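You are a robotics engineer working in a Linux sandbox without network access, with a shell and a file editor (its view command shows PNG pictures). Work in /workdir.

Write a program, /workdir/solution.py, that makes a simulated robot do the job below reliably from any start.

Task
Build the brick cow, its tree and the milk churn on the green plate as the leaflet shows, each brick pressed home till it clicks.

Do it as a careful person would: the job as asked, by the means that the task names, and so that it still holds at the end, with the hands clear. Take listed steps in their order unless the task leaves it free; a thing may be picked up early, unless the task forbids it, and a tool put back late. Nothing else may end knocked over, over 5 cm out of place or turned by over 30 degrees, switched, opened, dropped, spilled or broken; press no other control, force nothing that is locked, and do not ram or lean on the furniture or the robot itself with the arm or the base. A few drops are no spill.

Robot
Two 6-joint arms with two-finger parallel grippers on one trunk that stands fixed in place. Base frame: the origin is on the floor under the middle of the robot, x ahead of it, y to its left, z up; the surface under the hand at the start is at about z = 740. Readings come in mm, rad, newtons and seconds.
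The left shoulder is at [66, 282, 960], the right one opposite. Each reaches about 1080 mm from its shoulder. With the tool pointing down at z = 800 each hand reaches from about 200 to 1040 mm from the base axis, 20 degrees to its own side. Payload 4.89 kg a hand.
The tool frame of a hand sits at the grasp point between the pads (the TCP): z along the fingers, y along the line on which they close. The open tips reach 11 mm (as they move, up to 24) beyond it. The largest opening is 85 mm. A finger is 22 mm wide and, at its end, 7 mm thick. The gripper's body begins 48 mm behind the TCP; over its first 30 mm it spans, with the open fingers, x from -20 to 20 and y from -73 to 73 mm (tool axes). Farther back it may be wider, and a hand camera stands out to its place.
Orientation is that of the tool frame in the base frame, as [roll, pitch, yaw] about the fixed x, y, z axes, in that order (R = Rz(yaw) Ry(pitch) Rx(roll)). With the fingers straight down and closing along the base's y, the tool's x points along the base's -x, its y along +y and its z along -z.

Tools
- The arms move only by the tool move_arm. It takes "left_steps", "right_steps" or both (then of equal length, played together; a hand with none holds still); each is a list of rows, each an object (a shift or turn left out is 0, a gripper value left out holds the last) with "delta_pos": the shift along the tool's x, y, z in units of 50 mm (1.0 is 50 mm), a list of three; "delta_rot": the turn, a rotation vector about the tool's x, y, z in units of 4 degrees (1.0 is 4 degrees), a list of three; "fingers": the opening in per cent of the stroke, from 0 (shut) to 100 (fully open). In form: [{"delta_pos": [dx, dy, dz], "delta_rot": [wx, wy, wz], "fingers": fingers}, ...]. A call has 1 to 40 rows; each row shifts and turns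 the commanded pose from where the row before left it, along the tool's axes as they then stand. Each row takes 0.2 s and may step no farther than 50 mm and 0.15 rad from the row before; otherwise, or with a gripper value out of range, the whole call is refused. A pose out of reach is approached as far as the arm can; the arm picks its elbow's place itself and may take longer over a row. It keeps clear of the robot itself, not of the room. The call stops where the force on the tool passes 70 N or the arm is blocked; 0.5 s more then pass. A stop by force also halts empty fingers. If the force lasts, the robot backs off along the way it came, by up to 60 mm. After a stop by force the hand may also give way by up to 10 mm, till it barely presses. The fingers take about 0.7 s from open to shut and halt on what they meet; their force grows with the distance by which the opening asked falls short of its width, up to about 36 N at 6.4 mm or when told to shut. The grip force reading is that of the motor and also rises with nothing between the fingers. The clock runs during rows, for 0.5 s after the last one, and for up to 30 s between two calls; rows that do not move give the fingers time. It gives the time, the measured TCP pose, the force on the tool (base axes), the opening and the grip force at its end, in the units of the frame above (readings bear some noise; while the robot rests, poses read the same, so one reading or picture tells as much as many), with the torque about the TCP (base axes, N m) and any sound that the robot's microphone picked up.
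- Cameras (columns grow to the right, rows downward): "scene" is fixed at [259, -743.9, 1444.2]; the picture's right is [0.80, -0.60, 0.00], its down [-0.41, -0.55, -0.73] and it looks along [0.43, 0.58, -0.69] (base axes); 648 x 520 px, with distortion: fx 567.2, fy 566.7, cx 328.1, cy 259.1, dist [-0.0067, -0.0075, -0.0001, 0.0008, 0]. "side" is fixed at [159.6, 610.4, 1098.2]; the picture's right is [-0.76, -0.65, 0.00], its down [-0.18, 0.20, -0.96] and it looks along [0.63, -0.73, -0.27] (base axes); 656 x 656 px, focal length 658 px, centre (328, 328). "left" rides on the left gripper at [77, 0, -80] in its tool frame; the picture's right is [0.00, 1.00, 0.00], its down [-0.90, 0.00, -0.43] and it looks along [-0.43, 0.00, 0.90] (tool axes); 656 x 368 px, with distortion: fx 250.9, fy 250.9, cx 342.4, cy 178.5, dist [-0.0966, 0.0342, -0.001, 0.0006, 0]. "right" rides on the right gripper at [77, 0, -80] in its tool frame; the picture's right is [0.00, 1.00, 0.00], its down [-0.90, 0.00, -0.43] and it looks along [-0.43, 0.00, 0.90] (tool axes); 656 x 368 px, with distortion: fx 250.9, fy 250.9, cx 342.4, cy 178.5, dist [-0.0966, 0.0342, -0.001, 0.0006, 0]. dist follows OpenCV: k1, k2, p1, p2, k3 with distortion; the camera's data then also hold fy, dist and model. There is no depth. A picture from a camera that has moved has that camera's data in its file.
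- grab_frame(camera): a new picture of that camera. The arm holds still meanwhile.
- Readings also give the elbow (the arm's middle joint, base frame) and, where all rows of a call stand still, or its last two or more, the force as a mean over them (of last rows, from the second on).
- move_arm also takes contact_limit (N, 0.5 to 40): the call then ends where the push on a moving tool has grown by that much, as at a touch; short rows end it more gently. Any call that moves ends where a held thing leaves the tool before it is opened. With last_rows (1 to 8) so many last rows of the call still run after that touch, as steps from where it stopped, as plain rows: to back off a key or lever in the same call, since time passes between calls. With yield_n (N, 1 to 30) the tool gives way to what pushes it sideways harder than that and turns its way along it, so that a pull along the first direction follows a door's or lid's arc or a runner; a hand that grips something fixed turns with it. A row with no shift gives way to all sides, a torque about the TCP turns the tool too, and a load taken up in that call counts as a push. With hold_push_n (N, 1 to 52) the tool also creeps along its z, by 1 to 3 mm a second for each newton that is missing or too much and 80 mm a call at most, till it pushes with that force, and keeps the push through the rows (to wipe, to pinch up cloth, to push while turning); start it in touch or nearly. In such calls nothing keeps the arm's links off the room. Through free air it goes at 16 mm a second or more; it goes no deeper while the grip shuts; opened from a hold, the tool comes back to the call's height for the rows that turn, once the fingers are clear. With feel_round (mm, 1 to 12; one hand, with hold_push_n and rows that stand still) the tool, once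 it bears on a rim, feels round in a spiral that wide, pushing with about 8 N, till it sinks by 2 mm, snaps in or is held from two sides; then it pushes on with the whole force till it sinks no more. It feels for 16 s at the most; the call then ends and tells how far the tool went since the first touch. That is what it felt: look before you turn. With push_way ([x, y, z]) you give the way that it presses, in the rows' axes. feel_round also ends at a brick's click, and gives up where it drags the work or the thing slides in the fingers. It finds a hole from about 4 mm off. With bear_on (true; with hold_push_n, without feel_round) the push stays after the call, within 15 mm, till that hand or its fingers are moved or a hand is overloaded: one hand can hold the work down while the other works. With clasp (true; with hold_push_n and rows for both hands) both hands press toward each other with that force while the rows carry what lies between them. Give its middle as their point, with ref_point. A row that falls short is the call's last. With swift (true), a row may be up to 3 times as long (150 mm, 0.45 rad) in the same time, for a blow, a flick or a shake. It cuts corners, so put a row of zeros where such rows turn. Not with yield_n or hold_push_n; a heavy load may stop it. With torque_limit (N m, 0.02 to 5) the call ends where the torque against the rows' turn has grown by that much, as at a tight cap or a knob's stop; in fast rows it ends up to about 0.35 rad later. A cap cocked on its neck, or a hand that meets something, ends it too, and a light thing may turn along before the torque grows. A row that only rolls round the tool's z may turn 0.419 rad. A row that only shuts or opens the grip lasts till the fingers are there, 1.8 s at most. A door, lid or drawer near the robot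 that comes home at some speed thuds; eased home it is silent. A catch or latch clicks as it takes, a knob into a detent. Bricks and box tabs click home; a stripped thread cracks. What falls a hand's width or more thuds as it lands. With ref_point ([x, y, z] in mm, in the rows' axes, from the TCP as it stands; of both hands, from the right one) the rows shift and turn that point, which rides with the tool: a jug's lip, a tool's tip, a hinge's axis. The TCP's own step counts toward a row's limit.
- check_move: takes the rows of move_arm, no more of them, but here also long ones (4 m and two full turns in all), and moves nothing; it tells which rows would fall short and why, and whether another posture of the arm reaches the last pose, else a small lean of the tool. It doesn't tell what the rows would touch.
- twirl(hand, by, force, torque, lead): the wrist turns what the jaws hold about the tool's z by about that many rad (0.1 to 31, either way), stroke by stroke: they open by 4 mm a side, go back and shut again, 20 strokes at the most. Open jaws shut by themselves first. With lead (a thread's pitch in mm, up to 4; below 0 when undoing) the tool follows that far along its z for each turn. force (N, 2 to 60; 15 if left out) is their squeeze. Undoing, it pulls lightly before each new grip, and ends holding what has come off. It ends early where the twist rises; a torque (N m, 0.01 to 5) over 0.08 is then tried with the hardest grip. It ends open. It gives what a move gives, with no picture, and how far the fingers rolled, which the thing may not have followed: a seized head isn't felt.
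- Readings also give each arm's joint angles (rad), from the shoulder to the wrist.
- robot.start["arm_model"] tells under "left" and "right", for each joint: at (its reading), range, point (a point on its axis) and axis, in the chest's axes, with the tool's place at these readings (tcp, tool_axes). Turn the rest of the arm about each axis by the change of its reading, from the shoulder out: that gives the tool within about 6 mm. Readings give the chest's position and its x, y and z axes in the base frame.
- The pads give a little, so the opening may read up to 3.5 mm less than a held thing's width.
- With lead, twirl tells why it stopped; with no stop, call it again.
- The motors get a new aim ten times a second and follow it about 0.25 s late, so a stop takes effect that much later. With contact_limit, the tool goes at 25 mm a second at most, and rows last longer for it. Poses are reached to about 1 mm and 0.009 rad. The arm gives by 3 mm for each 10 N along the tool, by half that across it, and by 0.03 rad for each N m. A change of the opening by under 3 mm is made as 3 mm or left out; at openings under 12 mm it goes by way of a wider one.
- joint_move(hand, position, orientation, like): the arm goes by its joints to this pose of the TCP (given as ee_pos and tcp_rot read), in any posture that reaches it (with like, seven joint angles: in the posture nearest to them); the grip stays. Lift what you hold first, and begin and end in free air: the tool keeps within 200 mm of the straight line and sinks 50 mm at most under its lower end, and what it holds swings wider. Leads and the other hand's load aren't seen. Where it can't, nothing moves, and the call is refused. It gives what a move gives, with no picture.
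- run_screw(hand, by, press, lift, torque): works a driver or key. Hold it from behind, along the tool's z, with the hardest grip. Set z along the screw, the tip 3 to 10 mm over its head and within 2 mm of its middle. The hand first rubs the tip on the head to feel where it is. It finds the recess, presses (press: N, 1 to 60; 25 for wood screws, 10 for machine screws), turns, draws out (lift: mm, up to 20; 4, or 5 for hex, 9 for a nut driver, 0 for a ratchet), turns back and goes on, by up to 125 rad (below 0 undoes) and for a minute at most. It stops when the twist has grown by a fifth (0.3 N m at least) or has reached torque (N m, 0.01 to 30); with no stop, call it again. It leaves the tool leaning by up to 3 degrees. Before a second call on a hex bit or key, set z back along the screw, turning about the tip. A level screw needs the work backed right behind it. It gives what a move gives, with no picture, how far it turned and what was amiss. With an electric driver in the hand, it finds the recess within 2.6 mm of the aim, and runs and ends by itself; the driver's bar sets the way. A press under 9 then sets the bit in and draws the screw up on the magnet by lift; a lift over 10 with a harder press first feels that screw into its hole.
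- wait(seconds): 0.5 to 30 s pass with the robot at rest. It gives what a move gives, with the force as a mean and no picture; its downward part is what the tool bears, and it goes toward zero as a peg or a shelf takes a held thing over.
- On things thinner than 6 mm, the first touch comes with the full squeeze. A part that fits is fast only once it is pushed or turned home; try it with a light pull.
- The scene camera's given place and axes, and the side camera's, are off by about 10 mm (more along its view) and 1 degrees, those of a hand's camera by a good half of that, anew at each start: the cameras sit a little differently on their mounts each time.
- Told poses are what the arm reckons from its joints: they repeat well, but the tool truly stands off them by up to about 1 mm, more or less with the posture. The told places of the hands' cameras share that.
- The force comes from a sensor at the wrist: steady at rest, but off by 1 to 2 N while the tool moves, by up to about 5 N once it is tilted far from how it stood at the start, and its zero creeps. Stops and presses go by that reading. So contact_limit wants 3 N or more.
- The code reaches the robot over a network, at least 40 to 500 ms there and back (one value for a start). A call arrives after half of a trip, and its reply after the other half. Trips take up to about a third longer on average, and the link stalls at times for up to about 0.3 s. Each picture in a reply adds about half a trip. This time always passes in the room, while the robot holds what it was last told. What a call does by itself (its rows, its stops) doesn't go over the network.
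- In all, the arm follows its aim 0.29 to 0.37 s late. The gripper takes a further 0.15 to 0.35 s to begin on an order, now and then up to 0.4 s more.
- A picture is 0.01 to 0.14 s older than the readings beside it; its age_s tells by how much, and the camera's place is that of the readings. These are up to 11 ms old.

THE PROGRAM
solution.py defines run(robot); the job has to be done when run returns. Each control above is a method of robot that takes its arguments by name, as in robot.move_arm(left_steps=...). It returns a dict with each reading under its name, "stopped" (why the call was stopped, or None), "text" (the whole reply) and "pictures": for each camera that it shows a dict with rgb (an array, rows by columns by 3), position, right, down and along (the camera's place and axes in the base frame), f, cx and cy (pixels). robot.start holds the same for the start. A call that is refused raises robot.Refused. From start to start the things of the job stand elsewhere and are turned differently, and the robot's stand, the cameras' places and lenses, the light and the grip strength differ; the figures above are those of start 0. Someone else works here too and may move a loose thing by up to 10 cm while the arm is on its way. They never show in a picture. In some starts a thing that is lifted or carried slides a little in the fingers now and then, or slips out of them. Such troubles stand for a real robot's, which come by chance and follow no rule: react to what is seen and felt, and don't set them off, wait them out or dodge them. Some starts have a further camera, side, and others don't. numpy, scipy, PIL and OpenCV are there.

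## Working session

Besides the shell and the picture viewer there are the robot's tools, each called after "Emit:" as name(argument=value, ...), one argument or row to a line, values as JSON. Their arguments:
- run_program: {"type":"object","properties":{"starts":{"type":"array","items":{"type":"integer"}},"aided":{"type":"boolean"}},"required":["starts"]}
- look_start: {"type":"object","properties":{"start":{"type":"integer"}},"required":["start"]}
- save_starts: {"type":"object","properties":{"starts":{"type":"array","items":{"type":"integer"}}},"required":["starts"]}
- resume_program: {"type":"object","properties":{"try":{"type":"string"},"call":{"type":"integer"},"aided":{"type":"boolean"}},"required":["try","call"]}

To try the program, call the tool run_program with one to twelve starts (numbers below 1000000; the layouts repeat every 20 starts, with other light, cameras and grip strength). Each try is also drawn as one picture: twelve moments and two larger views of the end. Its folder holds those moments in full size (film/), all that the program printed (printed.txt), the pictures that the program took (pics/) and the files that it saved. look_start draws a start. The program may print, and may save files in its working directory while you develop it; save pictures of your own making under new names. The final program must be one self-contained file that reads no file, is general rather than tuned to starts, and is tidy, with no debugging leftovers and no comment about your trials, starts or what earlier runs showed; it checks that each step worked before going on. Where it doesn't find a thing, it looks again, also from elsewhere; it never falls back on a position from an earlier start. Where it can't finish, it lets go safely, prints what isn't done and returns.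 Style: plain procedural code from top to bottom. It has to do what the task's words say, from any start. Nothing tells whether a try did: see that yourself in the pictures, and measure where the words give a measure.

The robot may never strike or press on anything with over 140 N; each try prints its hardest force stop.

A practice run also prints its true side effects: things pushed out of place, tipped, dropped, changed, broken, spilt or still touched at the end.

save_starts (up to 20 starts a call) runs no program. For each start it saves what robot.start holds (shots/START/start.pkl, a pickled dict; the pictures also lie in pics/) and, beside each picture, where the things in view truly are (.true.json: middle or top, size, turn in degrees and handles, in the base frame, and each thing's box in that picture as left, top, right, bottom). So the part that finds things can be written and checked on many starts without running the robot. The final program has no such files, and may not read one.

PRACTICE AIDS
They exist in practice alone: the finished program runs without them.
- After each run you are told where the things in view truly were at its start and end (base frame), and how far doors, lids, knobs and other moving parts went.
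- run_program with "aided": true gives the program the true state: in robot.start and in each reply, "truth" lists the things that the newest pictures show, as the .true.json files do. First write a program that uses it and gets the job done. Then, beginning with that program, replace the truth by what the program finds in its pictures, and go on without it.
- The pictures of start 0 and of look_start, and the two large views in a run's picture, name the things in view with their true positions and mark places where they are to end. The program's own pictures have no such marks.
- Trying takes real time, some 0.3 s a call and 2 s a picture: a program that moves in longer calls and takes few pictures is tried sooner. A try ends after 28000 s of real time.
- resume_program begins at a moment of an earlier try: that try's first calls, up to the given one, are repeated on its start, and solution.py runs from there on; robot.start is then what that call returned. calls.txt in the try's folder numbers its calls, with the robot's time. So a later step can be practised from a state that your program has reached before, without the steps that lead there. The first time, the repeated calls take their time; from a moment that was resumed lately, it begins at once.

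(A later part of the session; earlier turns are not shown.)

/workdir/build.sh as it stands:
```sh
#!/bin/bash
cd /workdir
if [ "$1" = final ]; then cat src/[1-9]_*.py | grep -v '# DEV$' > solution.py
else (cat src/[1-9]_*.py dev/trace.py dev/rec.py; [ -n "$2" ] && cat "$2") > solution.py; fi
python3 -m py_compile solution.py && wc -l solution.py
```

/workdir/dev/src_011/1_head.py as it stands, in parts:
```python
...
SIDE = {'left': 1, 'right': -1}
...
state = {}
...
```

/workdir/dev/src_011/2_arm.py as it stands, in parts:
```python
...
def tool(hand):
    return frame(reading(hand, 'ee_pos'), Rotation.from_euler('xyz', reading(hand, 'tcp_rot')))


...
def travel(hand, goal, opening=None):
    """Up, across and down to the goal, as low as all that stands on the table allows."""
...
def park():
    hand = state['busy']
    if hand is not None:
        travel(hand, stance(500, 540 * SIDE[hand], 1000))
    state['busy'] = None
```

```bash
cd /workdir && cat src/5_plan.py src/6_act.py src/7_main.py
```

```text
# ---------------------------------------------------------------- planning

def seat_of(step):
    """A leaflet step's pose in the plate's frame."""
    _, u, v, level, quarters = step
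    return flat((u - 6) * PITCH, (v - 4) * PITCH, THIN + level * BRICK, quarters * np.pi / 2)


def studs_under(kind, seat, built):
    """The studs that a part sits on, in its own frame."""
    below = [(PLATE, np.eye(4))] + built
    studs = np.vstack([carry(inv(seat) @ pose, np.c_[studs_of(other), np.full(len(studs_of(other)), KINDS[other][4])])
                       for other, pose in below])
    return studs[(abs(studs[:, 2]) < 1) & (outside(kind, studs) < 0)]


def grasps(kind):
    """The ways to hold a part: a cost, the tool's pose in the part's frame, the frame of the pinch and the width."""
    shape, height, half = KINDS[kind][1], KINDS[kind][4], half_size(kind)
    count = {'box': 4, 'slope': 2, 'round': 24 if half[0] > 10 else 12}[shape]
    ways = []
    for yaw in np.arange(count) * 2 * np.pi / count:
        length, width = 2 * (half if abs(np.cos(yaw)) > 0.5 else half[::-1])
        offsets = [offset for offset in (0, 8, -8, 24, -24) if offset == 0 or abs(offset) < length / 2 - 14]
        for tilt in np.radians([0, 15, -15, 30, -30]) if width < 70 else []:
            for offset in offsets:
                pinch = flat(0, 0, 0, yaw) @ flat(offset, 0, height / 2)
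                lowest = (6.5 if height == BRICK else 1.2) - height / 2
                tip = fingertip(width)
                pose = pinch @ stance((6 - tip) * np.sin(tilt), 0, lowest + tip * np.cos(tilt) + 11 * abs(np.sin(tilt)), 0, tilt)
                cost = (tilt / 0.26) ** 2 * (1.5 if height == BRICK else 6) + 1.5 * (width > length)
                ways.append({'cost': cost, 'pose': pose, 'pinch': pinch, 'width': width})
    return ways


def strain(hand, pose):
    """What a working pose costs the arm; infinite if it, or the pose just above it, is out of reach."""
    if not (reachable(hand, pose) and reachable(hand, raised(pose, 35))):
        return np.inf
    span, azimuth = arm_span(hand, pose)
    return 0.1 * wrap(heading(pose) - azimuth) ** 2 + max(span - 760, 0) / 60


def crowding(pose, width, things):
    """What the lack of room costs a grasp; infinite if the fingers don't fit."""
    room = min(clearance(pose, hand_skin(width + more), things) for more in (0, 7))
    return np.inf if room < 2 else 0.3 * max(7 - room, 0)


def cheapest(options):
    """The best of (cost, plan, poses with the things round them), looking at the room only where it matters."""
    best = None
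    for cost, plan, stops in sorted((one for one in options if one[0] < np.inf), key=lambda one: one[0]):
        if best is not None and cost >= best['cost']:
            break
        for pose, things in stops:
            cost += crowding(pose, plan['grasp']['width'], things) if cost < np.inf else 0
        if cost < (np.inf if best is None else best['cost']):
            best = {**plan, 'cost': cost}
    return best


def ways_to_seat(kind, seat, plate, built):
    """Each hand, grasp and turn of the part that can reach the seat, with its cost and the tool's pose there."""
    middle = studs_under(kind, seat, built).mean(0)
    turn = np.pi / 6 if half_size(kind)[0] < 10 else symmetry(kind)
    ways = []
    for grasp in grasps(kind):
        for spin in (flat(0, 0, 0, yaw) for yaw in np.arange(0, 6.28, turn)):
            off_middle = np.hypot(*((spin @ grasp['pinch'])[:2, 3] - middle[:2]))
            pose = plate @ seat @ spin @ grasp['pose']
            for hand in SIDE if off_middle < 10 else []:
                cost = grasp['cost'] + 0.4 * off_middle + strain(hand, pose)
                if cost < np.inf:
                    ways.append((cost, {'hand': hand, 'grasp': grasp, 'seat': seat @ spin}, pose))
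    return ways


def direct_plan(parts, ways):
    """The best way for one hand to take one of the parts straight to its seat, or None."""
    options = []
    for part in parts:
        things = obstacles(part)
        for cost, plan, pose in ways:
            pick = part['pose'] @ plan['grasp']['pose']
            cost += strain(plan['hand'], pick) + 0.3 * (plan['hand'] != state['busy'])
            options.append((cost, {**plan, 'part': part}, [(pick, things), (pose, things)]))
    return cheapest(options)


def free_spots(part, near):
    """Spots on the table with room for the part and the fingers, the nearest to the given place first."""
    radius = np.linalg.norm(half_size(part['kind']))
    spots = np.stack(np.meshgrid(GRID_X[::10], GRID_Y[::10], [state['table']]), -1).reshape(-1, 3)
    spots = spots[[cv2.pointPolygonTest(state['safe area'], spot[:2].tolist(), True) > radius for spot in spots]]
    room = state['foot'][cell_of(spots)[1]] - spots[:, 0] - 40
    for kind, pose in obstacles(part):
        room = np.minimum(room, outside(kind, carry(inv(pose), spots)) - (25 if kind == PLATE else 0))
    order = np.argsort(np.linalg.norm(spots[:, :2] - near, axis=1) + 12 * np.maximum(radius + 35 - room, 0))
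    return spots[order][room[order] > radius + 5]


def moving_plan(part, pose):
    """The best way for one hand to move a loose part to a pose on the table, or None."""
    things, options = obstacles(part), []
    for grasp in grasps(part['kind']):
        stops = [(where @ grasp['pose'], things) for where in (part['pose'], pose)]
        for hand in SIDE:
            cost = 0.5 * grasp['cost'] + 0.1 * np.hypot(*grasp['pinch'][:2, 3]) + sum(strain(hand, stop) for stop, _ in stops)
            options.append((cost, {'hand': hand, 'grasp': grasp, 'part': part, 'spot': pose}, stops))
    return cheapest(options)


def relay_plan(parts, ways):
    """The best way to put one of the parts where a hand can take it to its seat well, or None."""
    best = None
    for part in parts:
        start = part['pose']
        for spot in free_spots(part, (0.75 * state['plate'][0, 3] + 100, 0))[:36:3]:
            for yaw in heading(start) + np.array([0, 0.7, -0.7, 1.6, -1.6]):
                first = moving_plan(part, flat(*spot, yaw))
                if first is not None and (best is None or first['cost'] + ways[0][0] < best['cost'] - 0.3):
                    part['pose'] = first['spot']
                    second = direct_plan([part], ways)
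                    part['pose'] = start
                    if second is not None and (best is None or first['cost'] + second['cost'] < best['cost']):
                        best = {**first, 'cost': first['cost'] + second['cost']}
            if best is not None and best['cost'] < ways[0][0] + 2:
                return best
    return best


def plan_step(kind, seat):
    parts = [part for part in state['loose'] if part['kind'] == kind]
    things = [(PLATE, state['plate'])] + built_parts()
    ways = ways_to_seat(kind, seat, state['plate'], state['built'])
    ways = sorted(((cost, plan, pose) for cost, plan, pose in ways if clearance(pose, hand_skin(plan['grasp']['width']), things) > 2),
                  key=lambda way: way[0])
    if not ways:
        return None
    direct = direct_plan(parts, ways)
    if direct is not None and direct['cost'] < ways[0][0] + 4:
        return direct
    relay = relay_plan(parts, ways)
    return relay if direct is None or relay is not None and relay['cost'] + 2.5 < direct['cost'] else direct


def building_cost(plate):
    """How awkward the seats are for the arms with the plate counted this way round."""
    built, total = [], 0
    for step in LEAFLET:
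        things = [(kind, plate @ seat) for kind, seat in built]
        best = cheapest((cost, plan, [(pose, things)]) for cost, plan, pose in ways_to_seat(step[0], seat_of(step), plate, built))
        total += 1000 if best is None else best['cost']
        built.append((step[0], seat_of(step)))
    return total


# ---------------------------------------------------------------- handling a part

def viewpoint(hand, pose, aheads, ups, skin):
    """A pose above and ahead of a working pose from which the camera sees that place well, or None."""
    things = obstacles()
    for up in ups:
        for ahead in aheads:
            there = raised(pose @ flat(-ahead, 0, 0), up)
            above = raised(pose, there[2, 3] - pose[2, 3])
            if reachable(hand, there) and all(clearance(one, skin, things) > 8 for one in [above] + between(hand, above, there, 15)):
                return there
    return None


def sight_part(plan, opening):
    """Looks at the part from close by and corrects its pose. False if it isn't where it was."""
    hand, part, kind = plan['hand'], plan['part'], plan['part']['kind']
    length = half_size(kind).max()
    pose = part['pose'] @ plan['grasp']['pose']
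    there = viewpoint(hand, pose, [a for a in (55, 40, 25, 10, -5) if a < 88 - length], (45, 65, 90, 120, 160), hand_skin(opening))
    if not travel(hand, drawn_in(hand, raised(pose, 160)) if there is None else there, opening):
        return False
    view = masked(look(hand), built_parts())
    yaws = heading(part['pose']) + np.linspace(-1, 1, 9) * (5 / length if length > 10 else 0)
    _, share, pose = scan([view], kind, square_round(part['pose'][:2, 3], 7), part['pose'][2, 3], yaws)
    six, agreed = fit(view, [(kind, pose)], pose, (3, 3, 0.6, 0, 0, 0.1 * (length > 10)))
    trace('sight', kind, 'scan', share, 'fit', agreed, 'moved', deg6(inv(part['pose']) @ pose @ nudge(six))[[0, 1, 2, 5]])  # DEV
    if share < 0.35 or agreed < 0.4:
        return False
    part['pose'] = pose @ nudge(six)
    return True


def grip_seen(view, held, slack):
    """How the held part seems to have moved about the pinch, and how well it agrees with the picture."""
    pose = view['tool'] @ held['grip']
    return fit(view, [(held['kind'], pose)], pose @ held['pinch'], slack, (4, 3, 2, 1.5, 1.5))


def shift_grip(held, six):
    held['grip'] = held['grip'] @ held['pinch'] @ nudge(six) @ inv(held['pinch'])


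def pick(plan):
    """Takes the part. False, with the hand open and above the table, if that fails."""
    hand, part, grasp = plan['hand'], plan['part'], plan['grasp']
    kind, width, things = part['kind'], grasp['width'], obstacles(part)
    opening = width + next((more for more in (14, 10) if clearance(part['pose'] @ grasp['pose'], hand_skin(width + more), things) > 4), 7)
    if not sight_part(plan, opening):
        return False
    pose = part['pose'] @ grasp['pose']
    above = drawn_in(hand, raised(pose, max(state['aim'][hand][2, 3] - pose[2, 3], 28)))
    if not (move(hand, above, raised(pose, 26)) and move(hand, pose, step=5, contact_limit=5)):
        move(hand, above)
        return False
    held = {'hand': hand, 'kind': kind, 'width': width, 'pinch': grasp['pinch'], 'from': part['pose']}
    set_fingers(hand, 0)
    state['held'] = held
    if holding():
        view = look(hand)
        held['grip'] = inv(view['tool']) @ part['pose']
        off = six_of(inv(part['pose'] @ grasp['pinch']) @ view['tool'] @ inv(grasp['pose']) @ grasp['pinch'])
        round_one = KINDS[kind][1] == 'round'
        shift_grip(held, off * (0, 1, 0, 0, 0, not round_one))
        held['slack'] = (3, 0.4, 0, 0, 0, 0.005 if not round_one else 0.1 * (width > 20))
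        six, agreed = grip_seen(view, held, held['slack'])
        trace('gripped', reading(hand, 'gripper_width'), reading(hand, 'gripper_force'), 'off', deg6(nudge(off)), 'seen', deg6(nudge(six))[[0, 1, 5]], agreed, 'free', deg6(nudge(grip_seen(view, held, (3, .4, 3, 0, .1, .005))[0]))[[0, 2, 4]])  # DEV
        if agreed > 0.3 and abs(six[0]) < 2.5:
            shift_grip(held, six * (0, 1, 0, 0, 0, 1))
            held['bias'], held['agreed'] = six[0], agreed
            state['loose'] = [other for other in state['loose'] if other is not part]
            move(hand, drawn_in(hand, raised(pose, 32)), step=16)
            return True
    state['held'] = None
    set_fingers(hand, opening)
    move(hand, above)
    return False


def check_grip(view):
    """Whether the part still sits in the fingers as it was taken."""
    held = state['held']
    six, agreed = grip_seen(view, held, held['slack'])
    trace('held', 'dx', six[0] - held['bias'], deg6(nudge(six))[[1, 5]], agreed, 'free', deg6(nudge(grip_seen(view, held, (3, .4, 3, 0, .1, .005))[0]))[[0, 2, 4]])  # DEV
    if abs(six[0] - held['bias']) > 0.8 or agreed < 0.6 * held['agreed']:
        return False
    shift_grip(held, six * (0, 0.5, 0, 0, 0, 0.5))
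    return True


def let_go():
    """Opens the fingers a little and lifts them off the part."""
    held, state['held'] = state['held'], None
    set_fingers(held['hand'], held['width'] + 7)
    move(held['hand'], drawn_in(held['hand'], raised(state['aim'][held['hand']], 32)), step=16)


def set_down(spot):
    """Stands the held part on the table."""
    held = state['held']
    hand, pose = held['hand'], spot @ inv(held['grip'])
    if travel(hand, drawn_in(hand, raised(pose, 32))) and holding():
        move(hand, raised(pose, 12))
        move(hand, raised(pose, -2), step=2.5, contact_limit=4, pressing=True)
        trace('set down', deg6(inv(pose) @ tool(hand)), np.array(reading(hand, 'wrist_force')))  # DEV
    if holding():
        state['aim'][hand] = tool(hand)
        state['loose'].append({'kind': held['kind'], 'pose': spot})
        let_go()


def sight_seat(view, seat):
    """Measures the plate anew and gives the seat's pose from the studs round it; None if the plate isn't there."""
    held = state['held']
    view = masked(view, [] if held is None else [(held['kind'], view['tool'] @ held['grip'])])
    plate, bare = state['plate'], masked(view, built_parts())
    bare['seen'] *= view['seen']
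    yaws = heading(plate) + np.radians([-1.5, 0, 1.5])
    near, far = (scan([bare], PLATE, square_round(plate[:2, 3], span), plate[2, 3], yaws) for span in (4, 20))
    rough = far[2] if far[0] > 1.15 * near[0] else near[2]
    plate = flat(*(rough - plate)[:2, 3], 0) @ plate @ flat(0, 0, 0, heading(rough) - heading(plate))
    parts = [(PLATE, plate)] + [(kind, plate @ pose) for kind, pose in state['built']]
    six, agreed = fit(view, parts, plate, (3, 3, 1, 0.003, 0.003, 0.03))
    trace('plate', deg6(inv(state['plate']) @ plate @ nudge(six)), 'scan', near[1], far[1], 'fit', agreed)  # DEV
    if agreed < 0.5:
        return None
    state['plate'] = plate @ nudge(six)
    pose, parts = state['plate'] @ seat, [(PLATE, state['plate'])] + built_parts()
    six, agreed = fit(view, parts, pose, (0.4, 0.4, 0, 0, 0, 0.003), (2, 1.5, 1.5), within=np.linalg.norm(half_size(held['kind'])) + 14)
    trace('seat', deg6(nudge(six))[[0, 1, 5]], agreed)  # DEV
    return pose @ nudge(six)


def away_from_neighbours(kind, seat):
    """The direction, in the seat's frame, that leads away from a brick which the part will touch at its side."""
    for other, pose in state['built']:
        there = (inv(seat) @ pose)[:3, 3]
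        if abs(there[2]) < 1 and outside(other, carry(inv(pose) @ seat, np.c_[top_outline(kind)[0], 0 * top_outline(kind)[0][:, 0]])).min() < 1:
            return -there[:2] / np.linalg.norm(there[:2])
    return np.zeros(2)


def line_up(pose, away, studs):
    """Brings the held part to rest just over its studs. Each approach is a step big enough for the arm to make exactly."""
    held = state['held']
    hand, to_tool = held['hand'], inv(held['grip'])
    aside, hover = pose @ flat(*2.5 * away, 10.5, 0.022) @ to_tool, pose @ flat(0, 0, 7) @ to_tool
    way = [raised(aside, max(state['aim'][hand][2, 3] - aside[2, 3], 3))]
    for _ in range(5):
        if not (move(hand, *way, aside) and move(hand, hover) and holding()):
            return False
        miss = np.linalg.norm((carry(inv(pose) @ tool(hand) @ held['grip'], studs) - studs)[:, :2], axis=1).max()
        trace('hover', deg6(inv(pose) @ tool(hand) @ held['grip']), miss)  # DEV
        if miss < 0.4:
            break
        way = []
    return True


def press(hand, seated, force, lowest):
    """Pushes down in small steps till the click, the force or the lowest height over the seated pose. True at a click."""
    idle, start = reading(hand, 'wrist_force')[2], state['aim'][hand]
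    clearing = start[2, 3] - seated[2, 3]
    for depth in np.arange(-1, 16, 2):
        moved = move(hand, raised(start, -clearing - depth), pressing=True, step=4)
        clicked = 'click' in str(state['reply'].get('heard'))
        push, height = reading(hand, 'wrist_force')[2] - idle, tool(hand)[2, 3] - seated[2, 3]
        trace(' press', depth, 'h', height, 'F', push, 'xy', deg6(inv(seated) @ tool(hand))[[0, 1, 3, 4, 5]], clicked)  # DEV
        if clicked or not moved or push > force or height < lowest:
            break
    move(hand, raised(start, height - clearing + 0.3), pressing=True)
    return clicked


def seat_part(seat):
    """Carries the held part to its seat and presses it home, looking anew for each try. True once it has clicked."""
    held = state['held']
    hand, kind = held['hand'], held['kind']
    studs, away = studs_under(kind, seat, state['built']), away_from_neighbours(kind, seat)
    for ahead, aside in ((0, 0), (0, 0), (0.9, 0), (-0.9, 0), (0, 0.9), (0, -0.9)):
        pose = state['plate'] @ seat @ inv(held['grip'])
        there = viewpoint(hand, pose, (40, 25, 10, -5), (27, 45, 70, 100, 130), hand_skin(held['width'], held))
        if not (travel(hand, drawn_in(hand, raised(pose, 130)) if there is None else there) and holding()):
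            return False
        view = look(hand)
        if not check_grip(view):
            return False
        pose = sight_seat(view, seat)
        if pose is None:
            return False
        pose = pose @ flat(*(0.3 * away + held['pinch'][:2, :2] @ (ahead, aside)), 0)
        if not line_up(pose, away, studs):
            return False
        if press(hand, pose @ inv(held['grip']), 11 + 2.2 * len(studs), -0.5):
            let_go()
            return True
        trace('!no click', kind)  # DEV
        move(hand, raised(state['aim'][hand], 10))
    return False


# ---------------------------------------------------------------- the job

def search(kind, xy):
    """Looks for a part round the spot where it was last seen, then all over the table."""
    trace('!search', kind, xy)  # DEV
    for shift in (None, 0, 50):
        take_stock(views_round(xy) if shift is None else survey(shift))
        if any(part['kind'] == kind for part in state['loose']):
            return True
    return False


def add_part(step):
    """Does one step of the leaflet. True once its part has clicked home."""
    kind, seat = step[0], seat_of(step)
    last_seen = state['plate'][:2, 3]
    for _ in range(12):
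        if not any(part['kind'] == kind for part in state['loose']) and not search(kind, last_seen):
            return False
        plan = plan_step(kind, seat)
        if plan is None:
            trace('!no plan', kind)  # DEV
            return False
        last_seen = plan['part']['pose'][:2, 3]
        trace('PLAN', len(state['built']), kind, plan['hand'], 'relay %s' % plan['spot'][:2, 3] if 'spot' in plan else 'direct', plan['cost'], 'at', last_seen, 'grasp', deg6(plan['grasp']['pinch'])[[0, 1, 5]], 'tilt', np.degrees(np.arcsin((inv(plan['grasp']['pinch']) @ plan['grasp']['pose'])[0, 2])))  # DEV
        if not pick(plan):
            search(kind, last_seen)
            continue
        if 'spot' in plan:
            set_down(plan['spot'])
        elif seat_part(plan['seat']):
            state['built'].append((kind, seat))
            return True
        elif holding():
            trace('!put back', kind)  # DEV
            set_down(state['held']['from'])
        if state['held'] is not None:
            trace('!dropped', kind)  # DEV
            last_seen = tool(plan['hand'])[:2, 3]
            let_go()
            search(kind, last_seen)
    return False


def run(robot):
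    state.clear()
    state.update({'robot': robot, 'reply': robot.start, 'busy': None, 'held': None, 'skins': {},
                  'mount': {hand: CAMERA_MOUNT for hand in SIDE}, 'wood': {hand: np.float32([0.17, -0.4, 5.1]) for hand in SIDE},
                  'table': TABLE_GUESS, 'foot': np.full(len(GRID_Y), 2 * GRID_X[-1]), 'safe area': None,
                  'plate': None, 'built': [], 'loose': [], 'strays': []})
    state['aim'] = {hand: tool(hand) for hand in SIDE}
    if get_ready():
        state['plate'] = min(state['plate'], state['plate'] @ flat(0, 0, 0, np.pi), key=building_cost)
        for step in LEAFLET:
            if not add_part(step):
                break
    park()
    left = [step[0] for step in LEAFLET[len(state['built']):]]
    print('Not done: ' + ', '.join(left) if left else 'The cow, the tree and the churn are built.')
```

```bash
cd /workdir && ls runs runs/011_start0 && grep -n 'PLAN' runs/011_start0/trace.txt | cut -c1-200 && sed -n '/PLAN 11 /,$p' runs/011_start0/trace.txt | cut -d' ' -f2- | cut -c1-170 | grep -v 'reply' | head -230
```

```text
runs:
002_start0
003_start0
004_start0
005_start0
006_start0
007_start0
009_start1
009_start2
010_start12
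010_start14
010_start18
010_start20
010_start3
010_start5
010_start7
010_start9
011_start0

runs/011_start0:
calls.txt
film
film.png
log.pkl
pics
printed.txt
solution.py
trace.txt
4:81|107 PLAN 0 black 2x2 right direct 0.47 at [663.00 -407.00] grasp [0.00 0.00 -90.01] tilt 0.00
11:95|146 PLAN 0 black 2x2 right direct 0.47 at [662.78 -406.87] grasp [0.00 0.00 -90.01] tilt 0.00
25:117|175 PLAN 1 black 2x2 left direct 0.80 at [725.00 322.00] grasp [0.00 0.00 -90.01] tilt 0.00
38:138|208 PLAN 2 white 2x2 left direct 0.37 at [590.00 152.00] grasp [0.00 0.00 0.00] tilt 0.00
50:156|233 PLAN 3 white 2x2 right direct 0.68 at [693.00 -486.00] grasp [0.00 0.00 -90.01] tilt 0.00
64:178|266 PLAN 4 white 2x6 left relay [ 800. -210.] 3.99 at [936.00 47.00] grasp [0.00 0.00 180.01] tilt 30.00
69:191|291 PLAN 4 white 2x6 right direct 0.40 at [800.00 -210.00] grasp [0.00 0.00 180.01] tilt 0.00
86:218|333 PLAN 5 brown 2x2 right direct 0.37 at [726.00 45.00] grasp [0.00 0.00 -90.01] tilt 0.00
100:240|362 PLAN 6 white 2x2 left direct 1.35 at [916.00 185.00] grasp [0.00 0.00 -90.01] tilt 0.00
115:265|400 PLAN 7 brown 2x3 left direct 0.69 at [674.00 219.00] grasp [-8.00 0.00 180.01] tilt 0.00
129:287|431 PLAN 8 red 2x3 left direct 0.56 at [637.00 54.00] grasp [0.00 0.00 0.00] tilt 0.00
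146:314|465 PLAN 9 white 2x4 plate left direct 1.35 at [802.00 43.00] grasp [0.00 0.00 0.00] tilt 0.00
164:340|498 PLAN 10 white 2x4 right direct 0.64 at [661.00 -343.00] grasp [8.00 0.00 0.00] tilt 0.00
178:362|533 PLAN 11 brown 2x4 left direct 0.70 at [828.00 183.00] grasp [0.00 0.00 0.00] tilt 0.00
190:381|562 PLAN 12 pink slope right direct 0.89 at [626.00 -563.00] grasp [0.00 0.00 180.01] tilt 0.00
204:404|597 PLAN 13 yellow round right direct 0.36 at [570.00 -513.00] grasp [0.00 0.00 -30.00] tilt 0.00
219:429|632 PLAN 14 yellow round right direct 0.30 at [720.00 -266.00] grasp [0.00 0.00 -90.01] tilt 0.00
226:443|655 PLAN 14 yellow round right direct 0.30 at [720.08 -266.21] grasp [0.00 0.00 -90.01] tilt 0.00
233:457|677 PLAN 14 yellow round right direct 0.30 at [720.24 -266.31] grasp [0.00 0.00 -90.01] tilt 0.00
240:471|698 PLAN 14 yellow round right direct 0.30 at [720.45 -266.80] grasp [0.00 0.00 -90.01] tilt 0.00
251:488|721 PLAN 15 brown round right direct 1.19 at [577.00 -362.00] grasp [0.00 0.00 -90.01] tilt 0.00
263:506|749 PLAN 16 grey round right direct 1.93 at [835.00 -67.00] grasp [0.00 0.00 -30.00] tilt 15.00
277:528|784 PLAN 17 brown round right direct 1.25 at [704.00 135.00] grasp [0.00 0.00 0.00] tilt 0.00
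291:550|818 PLAN 18 lime 4x4 plate right direct 0.02 at [755.00 -367.00] grasp [0.00 0.00 -90.01] tilt 0.00
303:569|847 PLAN 19 lime 2x2 right direct 0.51 at [602.00 -257.00] grasp [0.00 0.00 0.00] tilt 0.00
PLAN 11 brown 2x4 left direct 0.70 at [828.00 183.00] grasp [0.00 0.00 0.00] tilt 0.00
sight brown 2x4 scan 0.88 fit 1.00 moved [0.10 0.64 -0.84 -0.69]
gripped 31.40 35.70 off [0.19 -0.73 0.10 -0.26 0.04 -0.01] seen [0.16 0.03 -0.07] 0.92 free [0.16 0.18 -0.44]
held dx 0.20 [-0.05 0.01] 0.92 free [0.71 -0.23 -0.77]
plate [0.31 -0.31 -0.84 -0.05 0.05 0.05] scan 0.27 0.27 fit 0.88
seat [-0.00 -0.02 0.09] 0.92
hover [-0.12 -0.07 6.51 0.08 -0.09 -0.13] 0.16
 press -1 h 2.61 F 3.20 xy [0.19 0.02 -0.08 -0.09 0.13] False
 press 1 h 2.51 F 6.30 xy [0.19 0.02 -0.08 -0.09 0.13] False
 press 3 h 2.21 F 9.70 xy [0.05 0.05 -0.20 -0.09 0.13] False
 press 5 h -0.59 F 9.30 xy [-0.01 0.16 -0.08 -0.09 0.13] True
PLAN 12 pink slope right direct 0.89 at [626.00 -563.00] grasp [0.00 0.00 180.01] tilt 0.00
sight pink slope scan 0.82 fit 0.80 moved [0.33 -0.89 0.03 0.14]
gripped 31.40 36.00 off [0.07 -0.49 -0.06 0.11 -0.28 -0.16] seen [0.30 0.15 -0.01] 1.00 free [0.67 -0.43 -0.13]
held dx 0.02 [0.01 -0.01] 0.96 free [-0.23 0.60 0.14]
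plate [-0.19 0.17 0.84 0.14 0.06 -0.04] scan 0.48 0.48 fit 0.92
seat [-0.23 0.06 0.03] 0.85
hover [0.18 0.46 6.95 0.11 0.09 -0.07] 0.51
hover [0.63 -0.04 6.55 0.11 -0.03 0.27] 0.67
hover [-0.01 -0.02 6.35 0.11 0.09 0.16] 0.05
 press -1 h 3.75 F 5.20 xy [0.17 -0.17 0.11 -0.20 -0.16] False
 press 1 h 3.65 F 9.10 xy [0.17 -0.17 0.11 -0.32 -0.16] False
 press 3 h 0.85 F 9.20 xy [-0.15 -0.03 0.11 -0.20 -0.16] False
 press 5 h -0.65 F 10.70 xy [-0.20 0.06 0.11 -0.20 -0.16] True
PLAN 13 yellow round right direct 0.36 at [570.00 -513.00] grasp [0.00 0.00 -30.00] tilt 0.00
sight yellow round scan 0.90 fit 0.85 moved [0.06 -0.29 -0.23 0.00]
gripped 15.50 35.50 off [-0.30 -0.41 0.06 -0.24 -0.14 0.27] seen [0.30 0.08 -0.00] 0.91 free [-0.35 0.88 -0.41]
held dx -0.26 [0.05 -0.00] 0.77 free [-0.19 0.88 -1.59]
plate [0.19 0.37 0.37 0.04 0.07 0.11] scan 0.31 0.31 fit 0.89
seat [-0.04 0.12 0.04] 0.87
hover [0.35 -0.73 7.02 -0.20 0.13 -0.05] 0.81
hover [0.01 -0.58 6.92 0.16 0.19 0.19] 0.58
hover [-0.54 -0.26 7.02 0.10 -0.37 0.07] 0.60
hover [-0.58 0.05 6.62 0.10 -0.37 0.30] 0.59
hover [-0.02 -0.39 7.12 -0.23 0.08 0.18] 0.39
 press -1 h 1.72 F 2.20 xy [-0.07 0.20 0.24 -0.05 -0.18] False
 press 1 h 0.12 F 3.80 xy [-0.21 0.24 0.24 -0.05 -0.18] False
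 press 3 h -1.28 F 3.20 xy [-0.12 0.30 0.24 -0.05 -0.18] True
PLAN 14 yellow round right direct 0.30 at [720.00 -266.00] grasp [0.00 0.00 -90.01] tilt 0.00
sight yellow round scan 0.91 fit 0.55 moved [-0.19 -0.13 -0.17 0.00]
gripped 15.50 36.00 off [0.12 0.04 0.10 0.02 -0.02 0.24] seen [1.47 0.23 -0.00] 0.64 free [1.10 0.89 -1.56]
held dx -1.31 [-0.15 -0.00] 0.95 free [-0.31 0.68 -0.35]
!put back yellow round
set down [-0.07 -0.02 0.20 -0.08 -0.09 0.03] [0.20 -0.20 1.40]
PLAN 14 yellow round right direct 0.30 at [720.08 -266.21] grasp [0.00 0.00 -90.01] tilt 0.00
sight yellow round scan 0.88 fit 0.57 moved [-0.06 -0.18 -0.16 0.00]
gripped 15.50 35.80 off [0.09 0.09 0.36 -0.42 0.03 -0.30] seen [1.64 0.14 0.00] 0.59 free [1.05 0.41 1.19]
held dx -1.45 [0.03 -0.00] 0.82 free [-0.45 1.30 -1.20]
!put back yellow round
set down [-0.68 -0.03 -0.00 -0.33 0.20 0.01] [-0.20 0.90 1.80]
PLAN 14 yellow round right direct 0.30 at [720.24 -266.31] grasp [0.00 0.00 -90.01] tilt 0.00
sight yellow round scan 0.87 fit 0.75 moved [-0.43 -0.32 -0.21 -0.00]
gripped 15.50 35.40 off [0.24 0.30 0.17 -0.15 -0.19 0.21] seen [1.63 0.13 -0.00] 0.59 free [1.05 1.48 -2.65]
held dx -1.02 [0.01 -0.00] 0.68 free [0.11 0.71 -0.03]
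!put back yellow round
set down [0.30 -0.05 0.30 -0.18 -0.04 0.18] [0.30 -0.20 1.00]
PLAN 14 yellow round right direct 0.30 at [720.45 -266.80] grasp [0.00 0.00 -90.01] tilt 0.00
sight yellow round scan 0.91 fit 0.68 moved [0.03 0.35 -0.19 -0.00]
gripped 15.50 35.80 off [0.13 -0.13 -0.35 -0.13 -0.07 0.06] seen [1.07 0.11 0.00] 0.50 free [-0.23 1.62 -0.95]
held dx -0.47 [-0.03 -0.00] 0.77 free [-0.12 1.22 -0.71]
plate [-0.14 0.11 0.20 -0.05 -0.01 0.08] scan 0.37 0.37 fit 0.89
seat [0.19 0.02 -0.03] 0.98
hover [-0.37 -0.04 6.91 0.17 -0.19 0.10] 0.38
 press -1 h 1.61 F 0.60 xy [-0.19 -0.03 -0.19 0.05 -0.10] False
 press 1 h 0.91 F 4.40 xy [-0.47 -0.33 -0.12 0.05 -0.10] False
 press 3 h -1.69 F 3.20 xy [-0.33 -0.71 -0.19 0.05 -0.10] True
PLAN 15 brown round right direct 1.19 at [577.00 -362.00] grasp [0.00 0.00 -90.01] tilt 0.00
sight brown round scan 0.85 fit 0.99 moved [-0.12 0.37 -0.19 1.40]
gripped 31.40 35.00 off [0.73 0.29 0.55 -0.29 -0.03 0.26] seen [0.67 0.18 0.48] 0.75 free [0.39 0.25 0.41]
held dx -0.04 [-0.07 -0.47] 0.89 free [0.28 0.53 -0.15]
plate [-0.11 -0.18 -0.86 0.04 0.03 -0.07] scan 0.30 0.30 fit 0.86
seat [0.02 -0.06 0.03] 0.82
hover [0.07 -0.06 6.95 -0.24 0.03 -0.08] 0.11
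 press -1 h 2.55 F 4.30 xy [0.31 -0.12 0.03 -0.12 0.08] False
 press 1 h 2.15 F 8.60 xy [0.25 -0.03 0.03 -0.24 0.08] False
 press 3 h 0.55 F 8.10 xy [-0.16 0.07 0.03 -0.24 0.08] False
 press 5 h -0.75 F 11.00 xy [0.12 0.02 0.03 -0.12 0.08] True
PLAN 16 grey round right direct 1.93 at [835.00 -67.00] grasp [0.00 0.00 -30.00] tilt 15.00
sight grey round scan 0.77 fit 0.90 moved [0.15 -0.09 0.14 2.61]
gripped 31.40 35.80 off [-0.18 0.14 -0.53 0.01 -0.08 0.37] seen [0.72 0.12 -0.08] 0.90 free [-0.40 0.81 0.02]
held dx 0.01 [0.00 -0.13] 0.86 free [1.16 -0.21 -0.42]
plate [-0.06 -0.01 0.55 0.04 -0.05 0.03] scan 0.10 0.10 fit 0.80
seat [0.02 0.01 0.03] 0.89
hover [-0.28 -0.33 6.56 0.08 0.02 -0.01] 0.43
hover [-0.04 -0.25 6.27 0.02 -0.08 -0.13] 0.28
 press -1 h 2.37 F 2.30 xy [-0.67 -0.35 -0.05 -0.06 0.03] False
 press 1 h 2.17 F 6.10 xy [-0.52 -0.24 -0.05 -0.17 0.03] False
 press 3 h 1.77 F 10.40 xy [-0.62 -0.15 -0.05 -0.17 0.03] False
 press 5 h -0.33 F 9.70 xy [0.03 -0.24 -0.05 -0.17 0.03] False
 press 7 h -0.83 F 12.60 xy [0.06 -0.15 -0.05 -0.29 0.03] True
PLAN 17 brown round right direct 1.25 at [704.00 135.00] grasp [0.00 0.00 0.00] tilt 0.00
sight brown round scan 0.82 fit 0.98 moved [0.34 -0.06 -0.17 -2.07]
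gripped 31.40 35.60 off [-0.19 -0.23 -0.87 -0.39 0.27 0.18] seen [0.83 0.40 -0.07] 0.79 free [0.06 0.92 0.15]
held dx -0.13 [-0.06 0.27] 0.92 free [-0.42 1.31 0.46]
plate [0.27 0.31 -0.79 -0.04 0.02 0.00] scan 0.18 0.18 fit 0.86
seat [-0.01 -0.09 0.02] 0.96
hover [-0.07 0.59 6.58 0.02 -0.17 0.16] 0.62
hover [0.11 -0.27 6.88 -0.04 -0.17 0.10] 0.30
 press -1 h 2.38 F 3.60 xy [-0.26 -0.06 0.04 -0.17 -0.10] False
 press 1 h 2.18 F 7.00 xy [-0.34 -0.11 0.04 -0.17 -0.10] False
 press 3 h 1.58 F 9.70 xy [-0.26 -0.05 0.04 -0.17 -0.10] False
 press 5 h -0.32 F 9.10 xy [-0.41 -0.00 0.04 -0.17 -0.10] False
 press 7 h -0.32 F 13.60 xy [-0.41 -0.00 -0.07 -0.17 -0.10] True
PLAN 18 lime 4x4 plate right direct 0.02 at [755.00 -367.00] grasp [0.00 0.00 -90.01] tilt 0.00
sight lime 4x4 plate scan 0.88 fit 0.98 moved [-0.17 0.36 0.30 -0.22]
gripped 63.60 35.10 off [1.04 -0.18 -0.08 -0.18 -0.15 0.07] seen [0.42 0.05 0.03] 0.96 free [0.04 0.59 -0.23]
held dx 0.00 [0.08 -0.06] 0.87 free [0.15 0.42 -0.44]
plate [-0.17 0.51 0.01 -0.02 -0.03 0.27] scan 0.12 0.12 fit 0.84
seat [0.08 0.46 -0.05] 0.70
hover [-0.12 -0.33 7.01 0.10 0.10 0.12] 0.38
 press -1 h 3.11 F 4.50 xy [-0.27 -0.25 0.21 0.10 -0.12] False
 press 1 h 2.81 F 8.20 xy [-0.49 -0.28 0.21 0.10 -0.12] False
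 press 3 h 0.51 F 8.40 xy [-0.46 -0.13 0.21 0.10 -0.12] False
 press 5 h -0.49 F 11.10 xy [-0.54 -0.18 0.21 0.10 -0.12] True
PLAN 19 lime 2x2 right direct 0.51 at [602.00 -257.00] grasp [0.00 0.00 0.00] tilt 0.00
sight lime 2x2 scan 0.79 fit 0.95 moved [0.75 0.22 -0.12 1.94]
gripped 31.40 35.60 off [0.15 0.30 -0.71 -0.02 0.04 -0.08] seen [0.12 0.16 -0.05] 0.88 free [0.15 -0.02 -0.11]
held dx -0.14 [0.04 0.11] 0.85 free [-0.17 0.48 -0.98]
plate [0.20 0.43 0.08 0.20 0.01 0.12] scan 0.18 0.18 fit 0.83
seat [0.02 -0.05 0.06] 0.84
hover [-0.05 0.29 7.40 0.11 0.15 -0.10] 0.32
 press -1 h 2.60 F 5.40 xy [-0.36 0.04 -0.05 0.03 0.10] False
 press 1 h 2.40 F 9.10 xy [-0.30 -0.04 -0.11 -0.08 0.10] False
 press 3 h 1.90 F 12.30 xy [-0.44 -0.01 -0.11 -0.08 0.10] False
 press 5 h -0.40 F 11.20 xy [-0.50 0.09 0.00 -0.20 0.10] True
```

```bash
cd /workdir && cat dev/trace.py dev/rec.py dev/data.py; nproc; free -g
```

```text
TRACE = []
def trace(*a):
    def f(x):
        if isinstance(x, np.ndarray): return '[' + ' '.join('%.2f' % v for v in x.ravel()) + ']'
        if isinstance(x, (float, np.floating)): return '%.2f' % x
        return str(x)
    TRACE.append('%d|%d ' % (len(LOG) - 1, state['reply']['clock']) + ' '.join(f(x) for x in a))
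    if a[0].startswith('!'): print(TRACE[-1])
def deg6(T): return six_of(T) * [1, 1, 1, 57.3, 57.3, 57.3]

# ---------------------------------------------------------------- dev recorder
import pickle as _pickle, traceback as _tb, time as _time
_run = run
LOG = []
class _Rec:
    def __init__(s, robot):
        s.robot = robot; s.start = robot.start; s.Refused = robot.Refused
        LOG.append(('start', {}, s.slim(robot.start)))
    def slim(s, r):
        r = {k: v for k, v in r.items() if k != 'text'}
        r['pictures'] = {c: {k: v for k, v in p.items() if k != 'rgb'} for c, p in r.get('pictures', {}).items()}
        return r
    def __getattr__(s, name):
        def call(**kw):
            try:
                r = getattr(s.robot, name)(**kw)
            except s.Refused as e:
                LOG.append((name, kw, {'refused': str(e)})); raise
            LOG.append((name, kw, s.slim(r)))
            return r
        return call
def run(robot):
    t0 = _time.time()
    try:
        _run(_Rec(robot))
    except Exception:
        _tb.print_exc()
        print(_tb.format_exc()[-600:])
    _pickle.dump(LOG, open('log.pkl', 'wb'))
    open('trace.txt', 'w').write('\n'.join(TRACE))
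    print('calls', len(LOG), 'real s', round(_time.time() - t0))
import pickle,glob,json,numpy as np,cv2
RUNS={int(d.split('start')[1]):d for d in glob.glob('/workdir/runs/009_*')+glob.glob('/workdir/runs/010_*')}
def load(d):
    L=pickle.load(open(d+'/log.pkl','rb'));out=[];F=[f for f in sorted(glob.glob(d+'/pics/*.png')) if '/000_' not in f]
    for i,(n,kw,r) in enumerate(L):
        if n!='grab_frame': last=r
        else:
            h=kw['camera'];r['pictures'][h]['rgb']=cv2.imread(F[len(out)])[...,::-1].copy();out.append((h,{**last,**r}))
    return out
def truth(k):
    T={}
    for f in glob.glob(f'/workdir/shots/{k%20}/pics/*.true.json'):
        for t in json.load(open(f))['things']: T[(t['name'],)+tuple(t['centre'])]=t
    return list(T.values())
2
               total        used        free      shared  buff/cache   available
Mem:               3           0           3           0           0           3
Swap:              0           0           0
```

View /workdir/runs/011_start0/film.png

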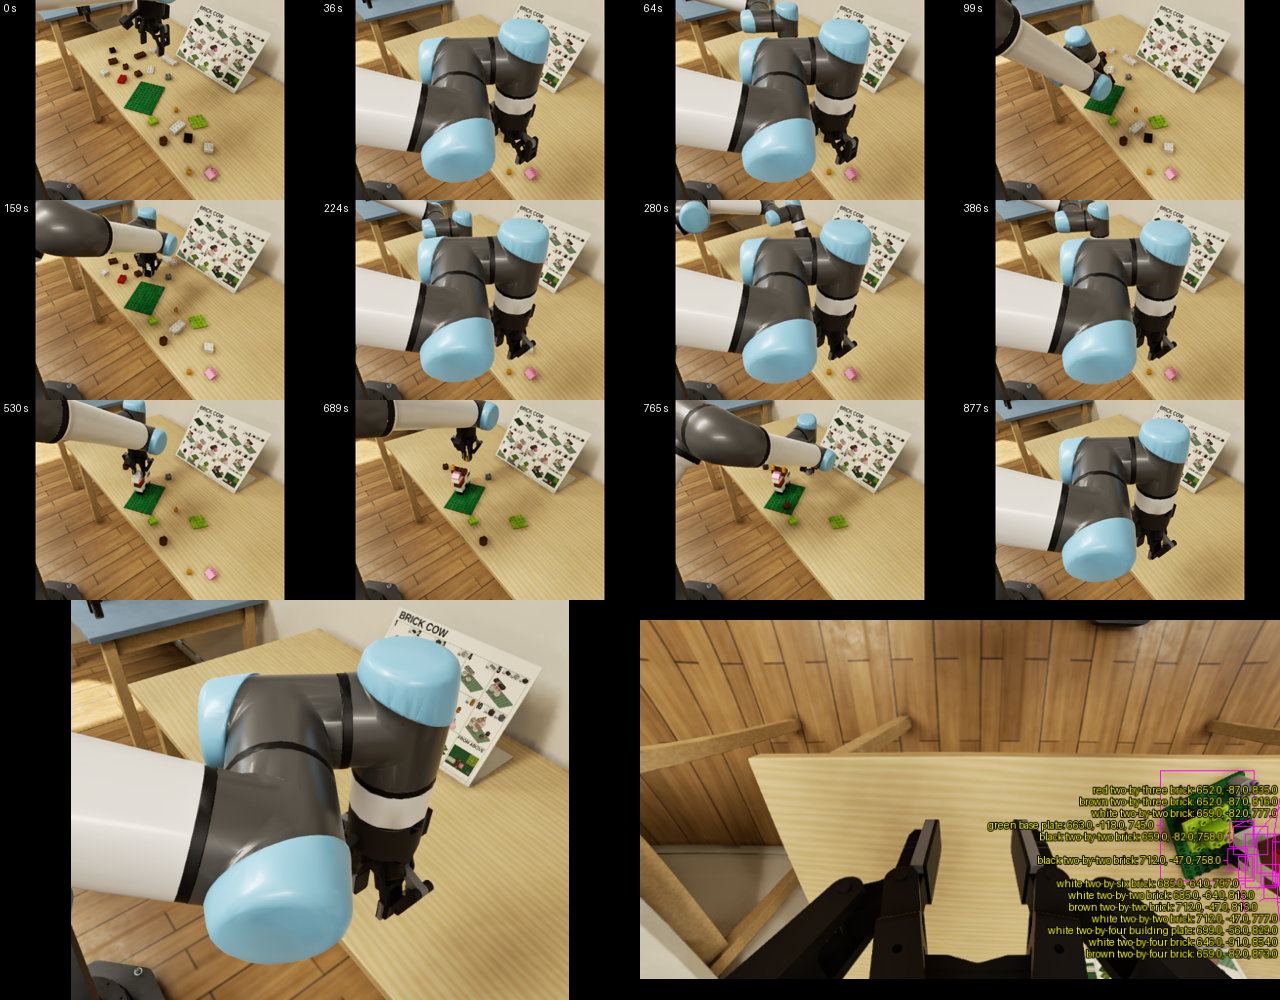

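```bash
cd /workdir && python3 - <<'E'
import re
p='src/6_act.py';s=open(p).read()
s=s.replace("if abs(six[0] - held['bias']) > 0.8 or","if min(abs(six[0] - held['bias']), abs(six[0])) > 0.8 or")
open(p,'w').write(s)
p='src/7_main.py';s=open(p).read()
s=s.replace("""    state['aim'] = {hand: tool(hand) for hand in SIDE}
""","""    state['aim'] = {hand: tool(hand) for hand in SIDE}
    home = tool('right')
""").replace("""    park()
    left =""","""    travel('right', home)
    left =""")
open(p,'w').write(s)
E
./build.sh dev
```

```text
1194 solution.py
```

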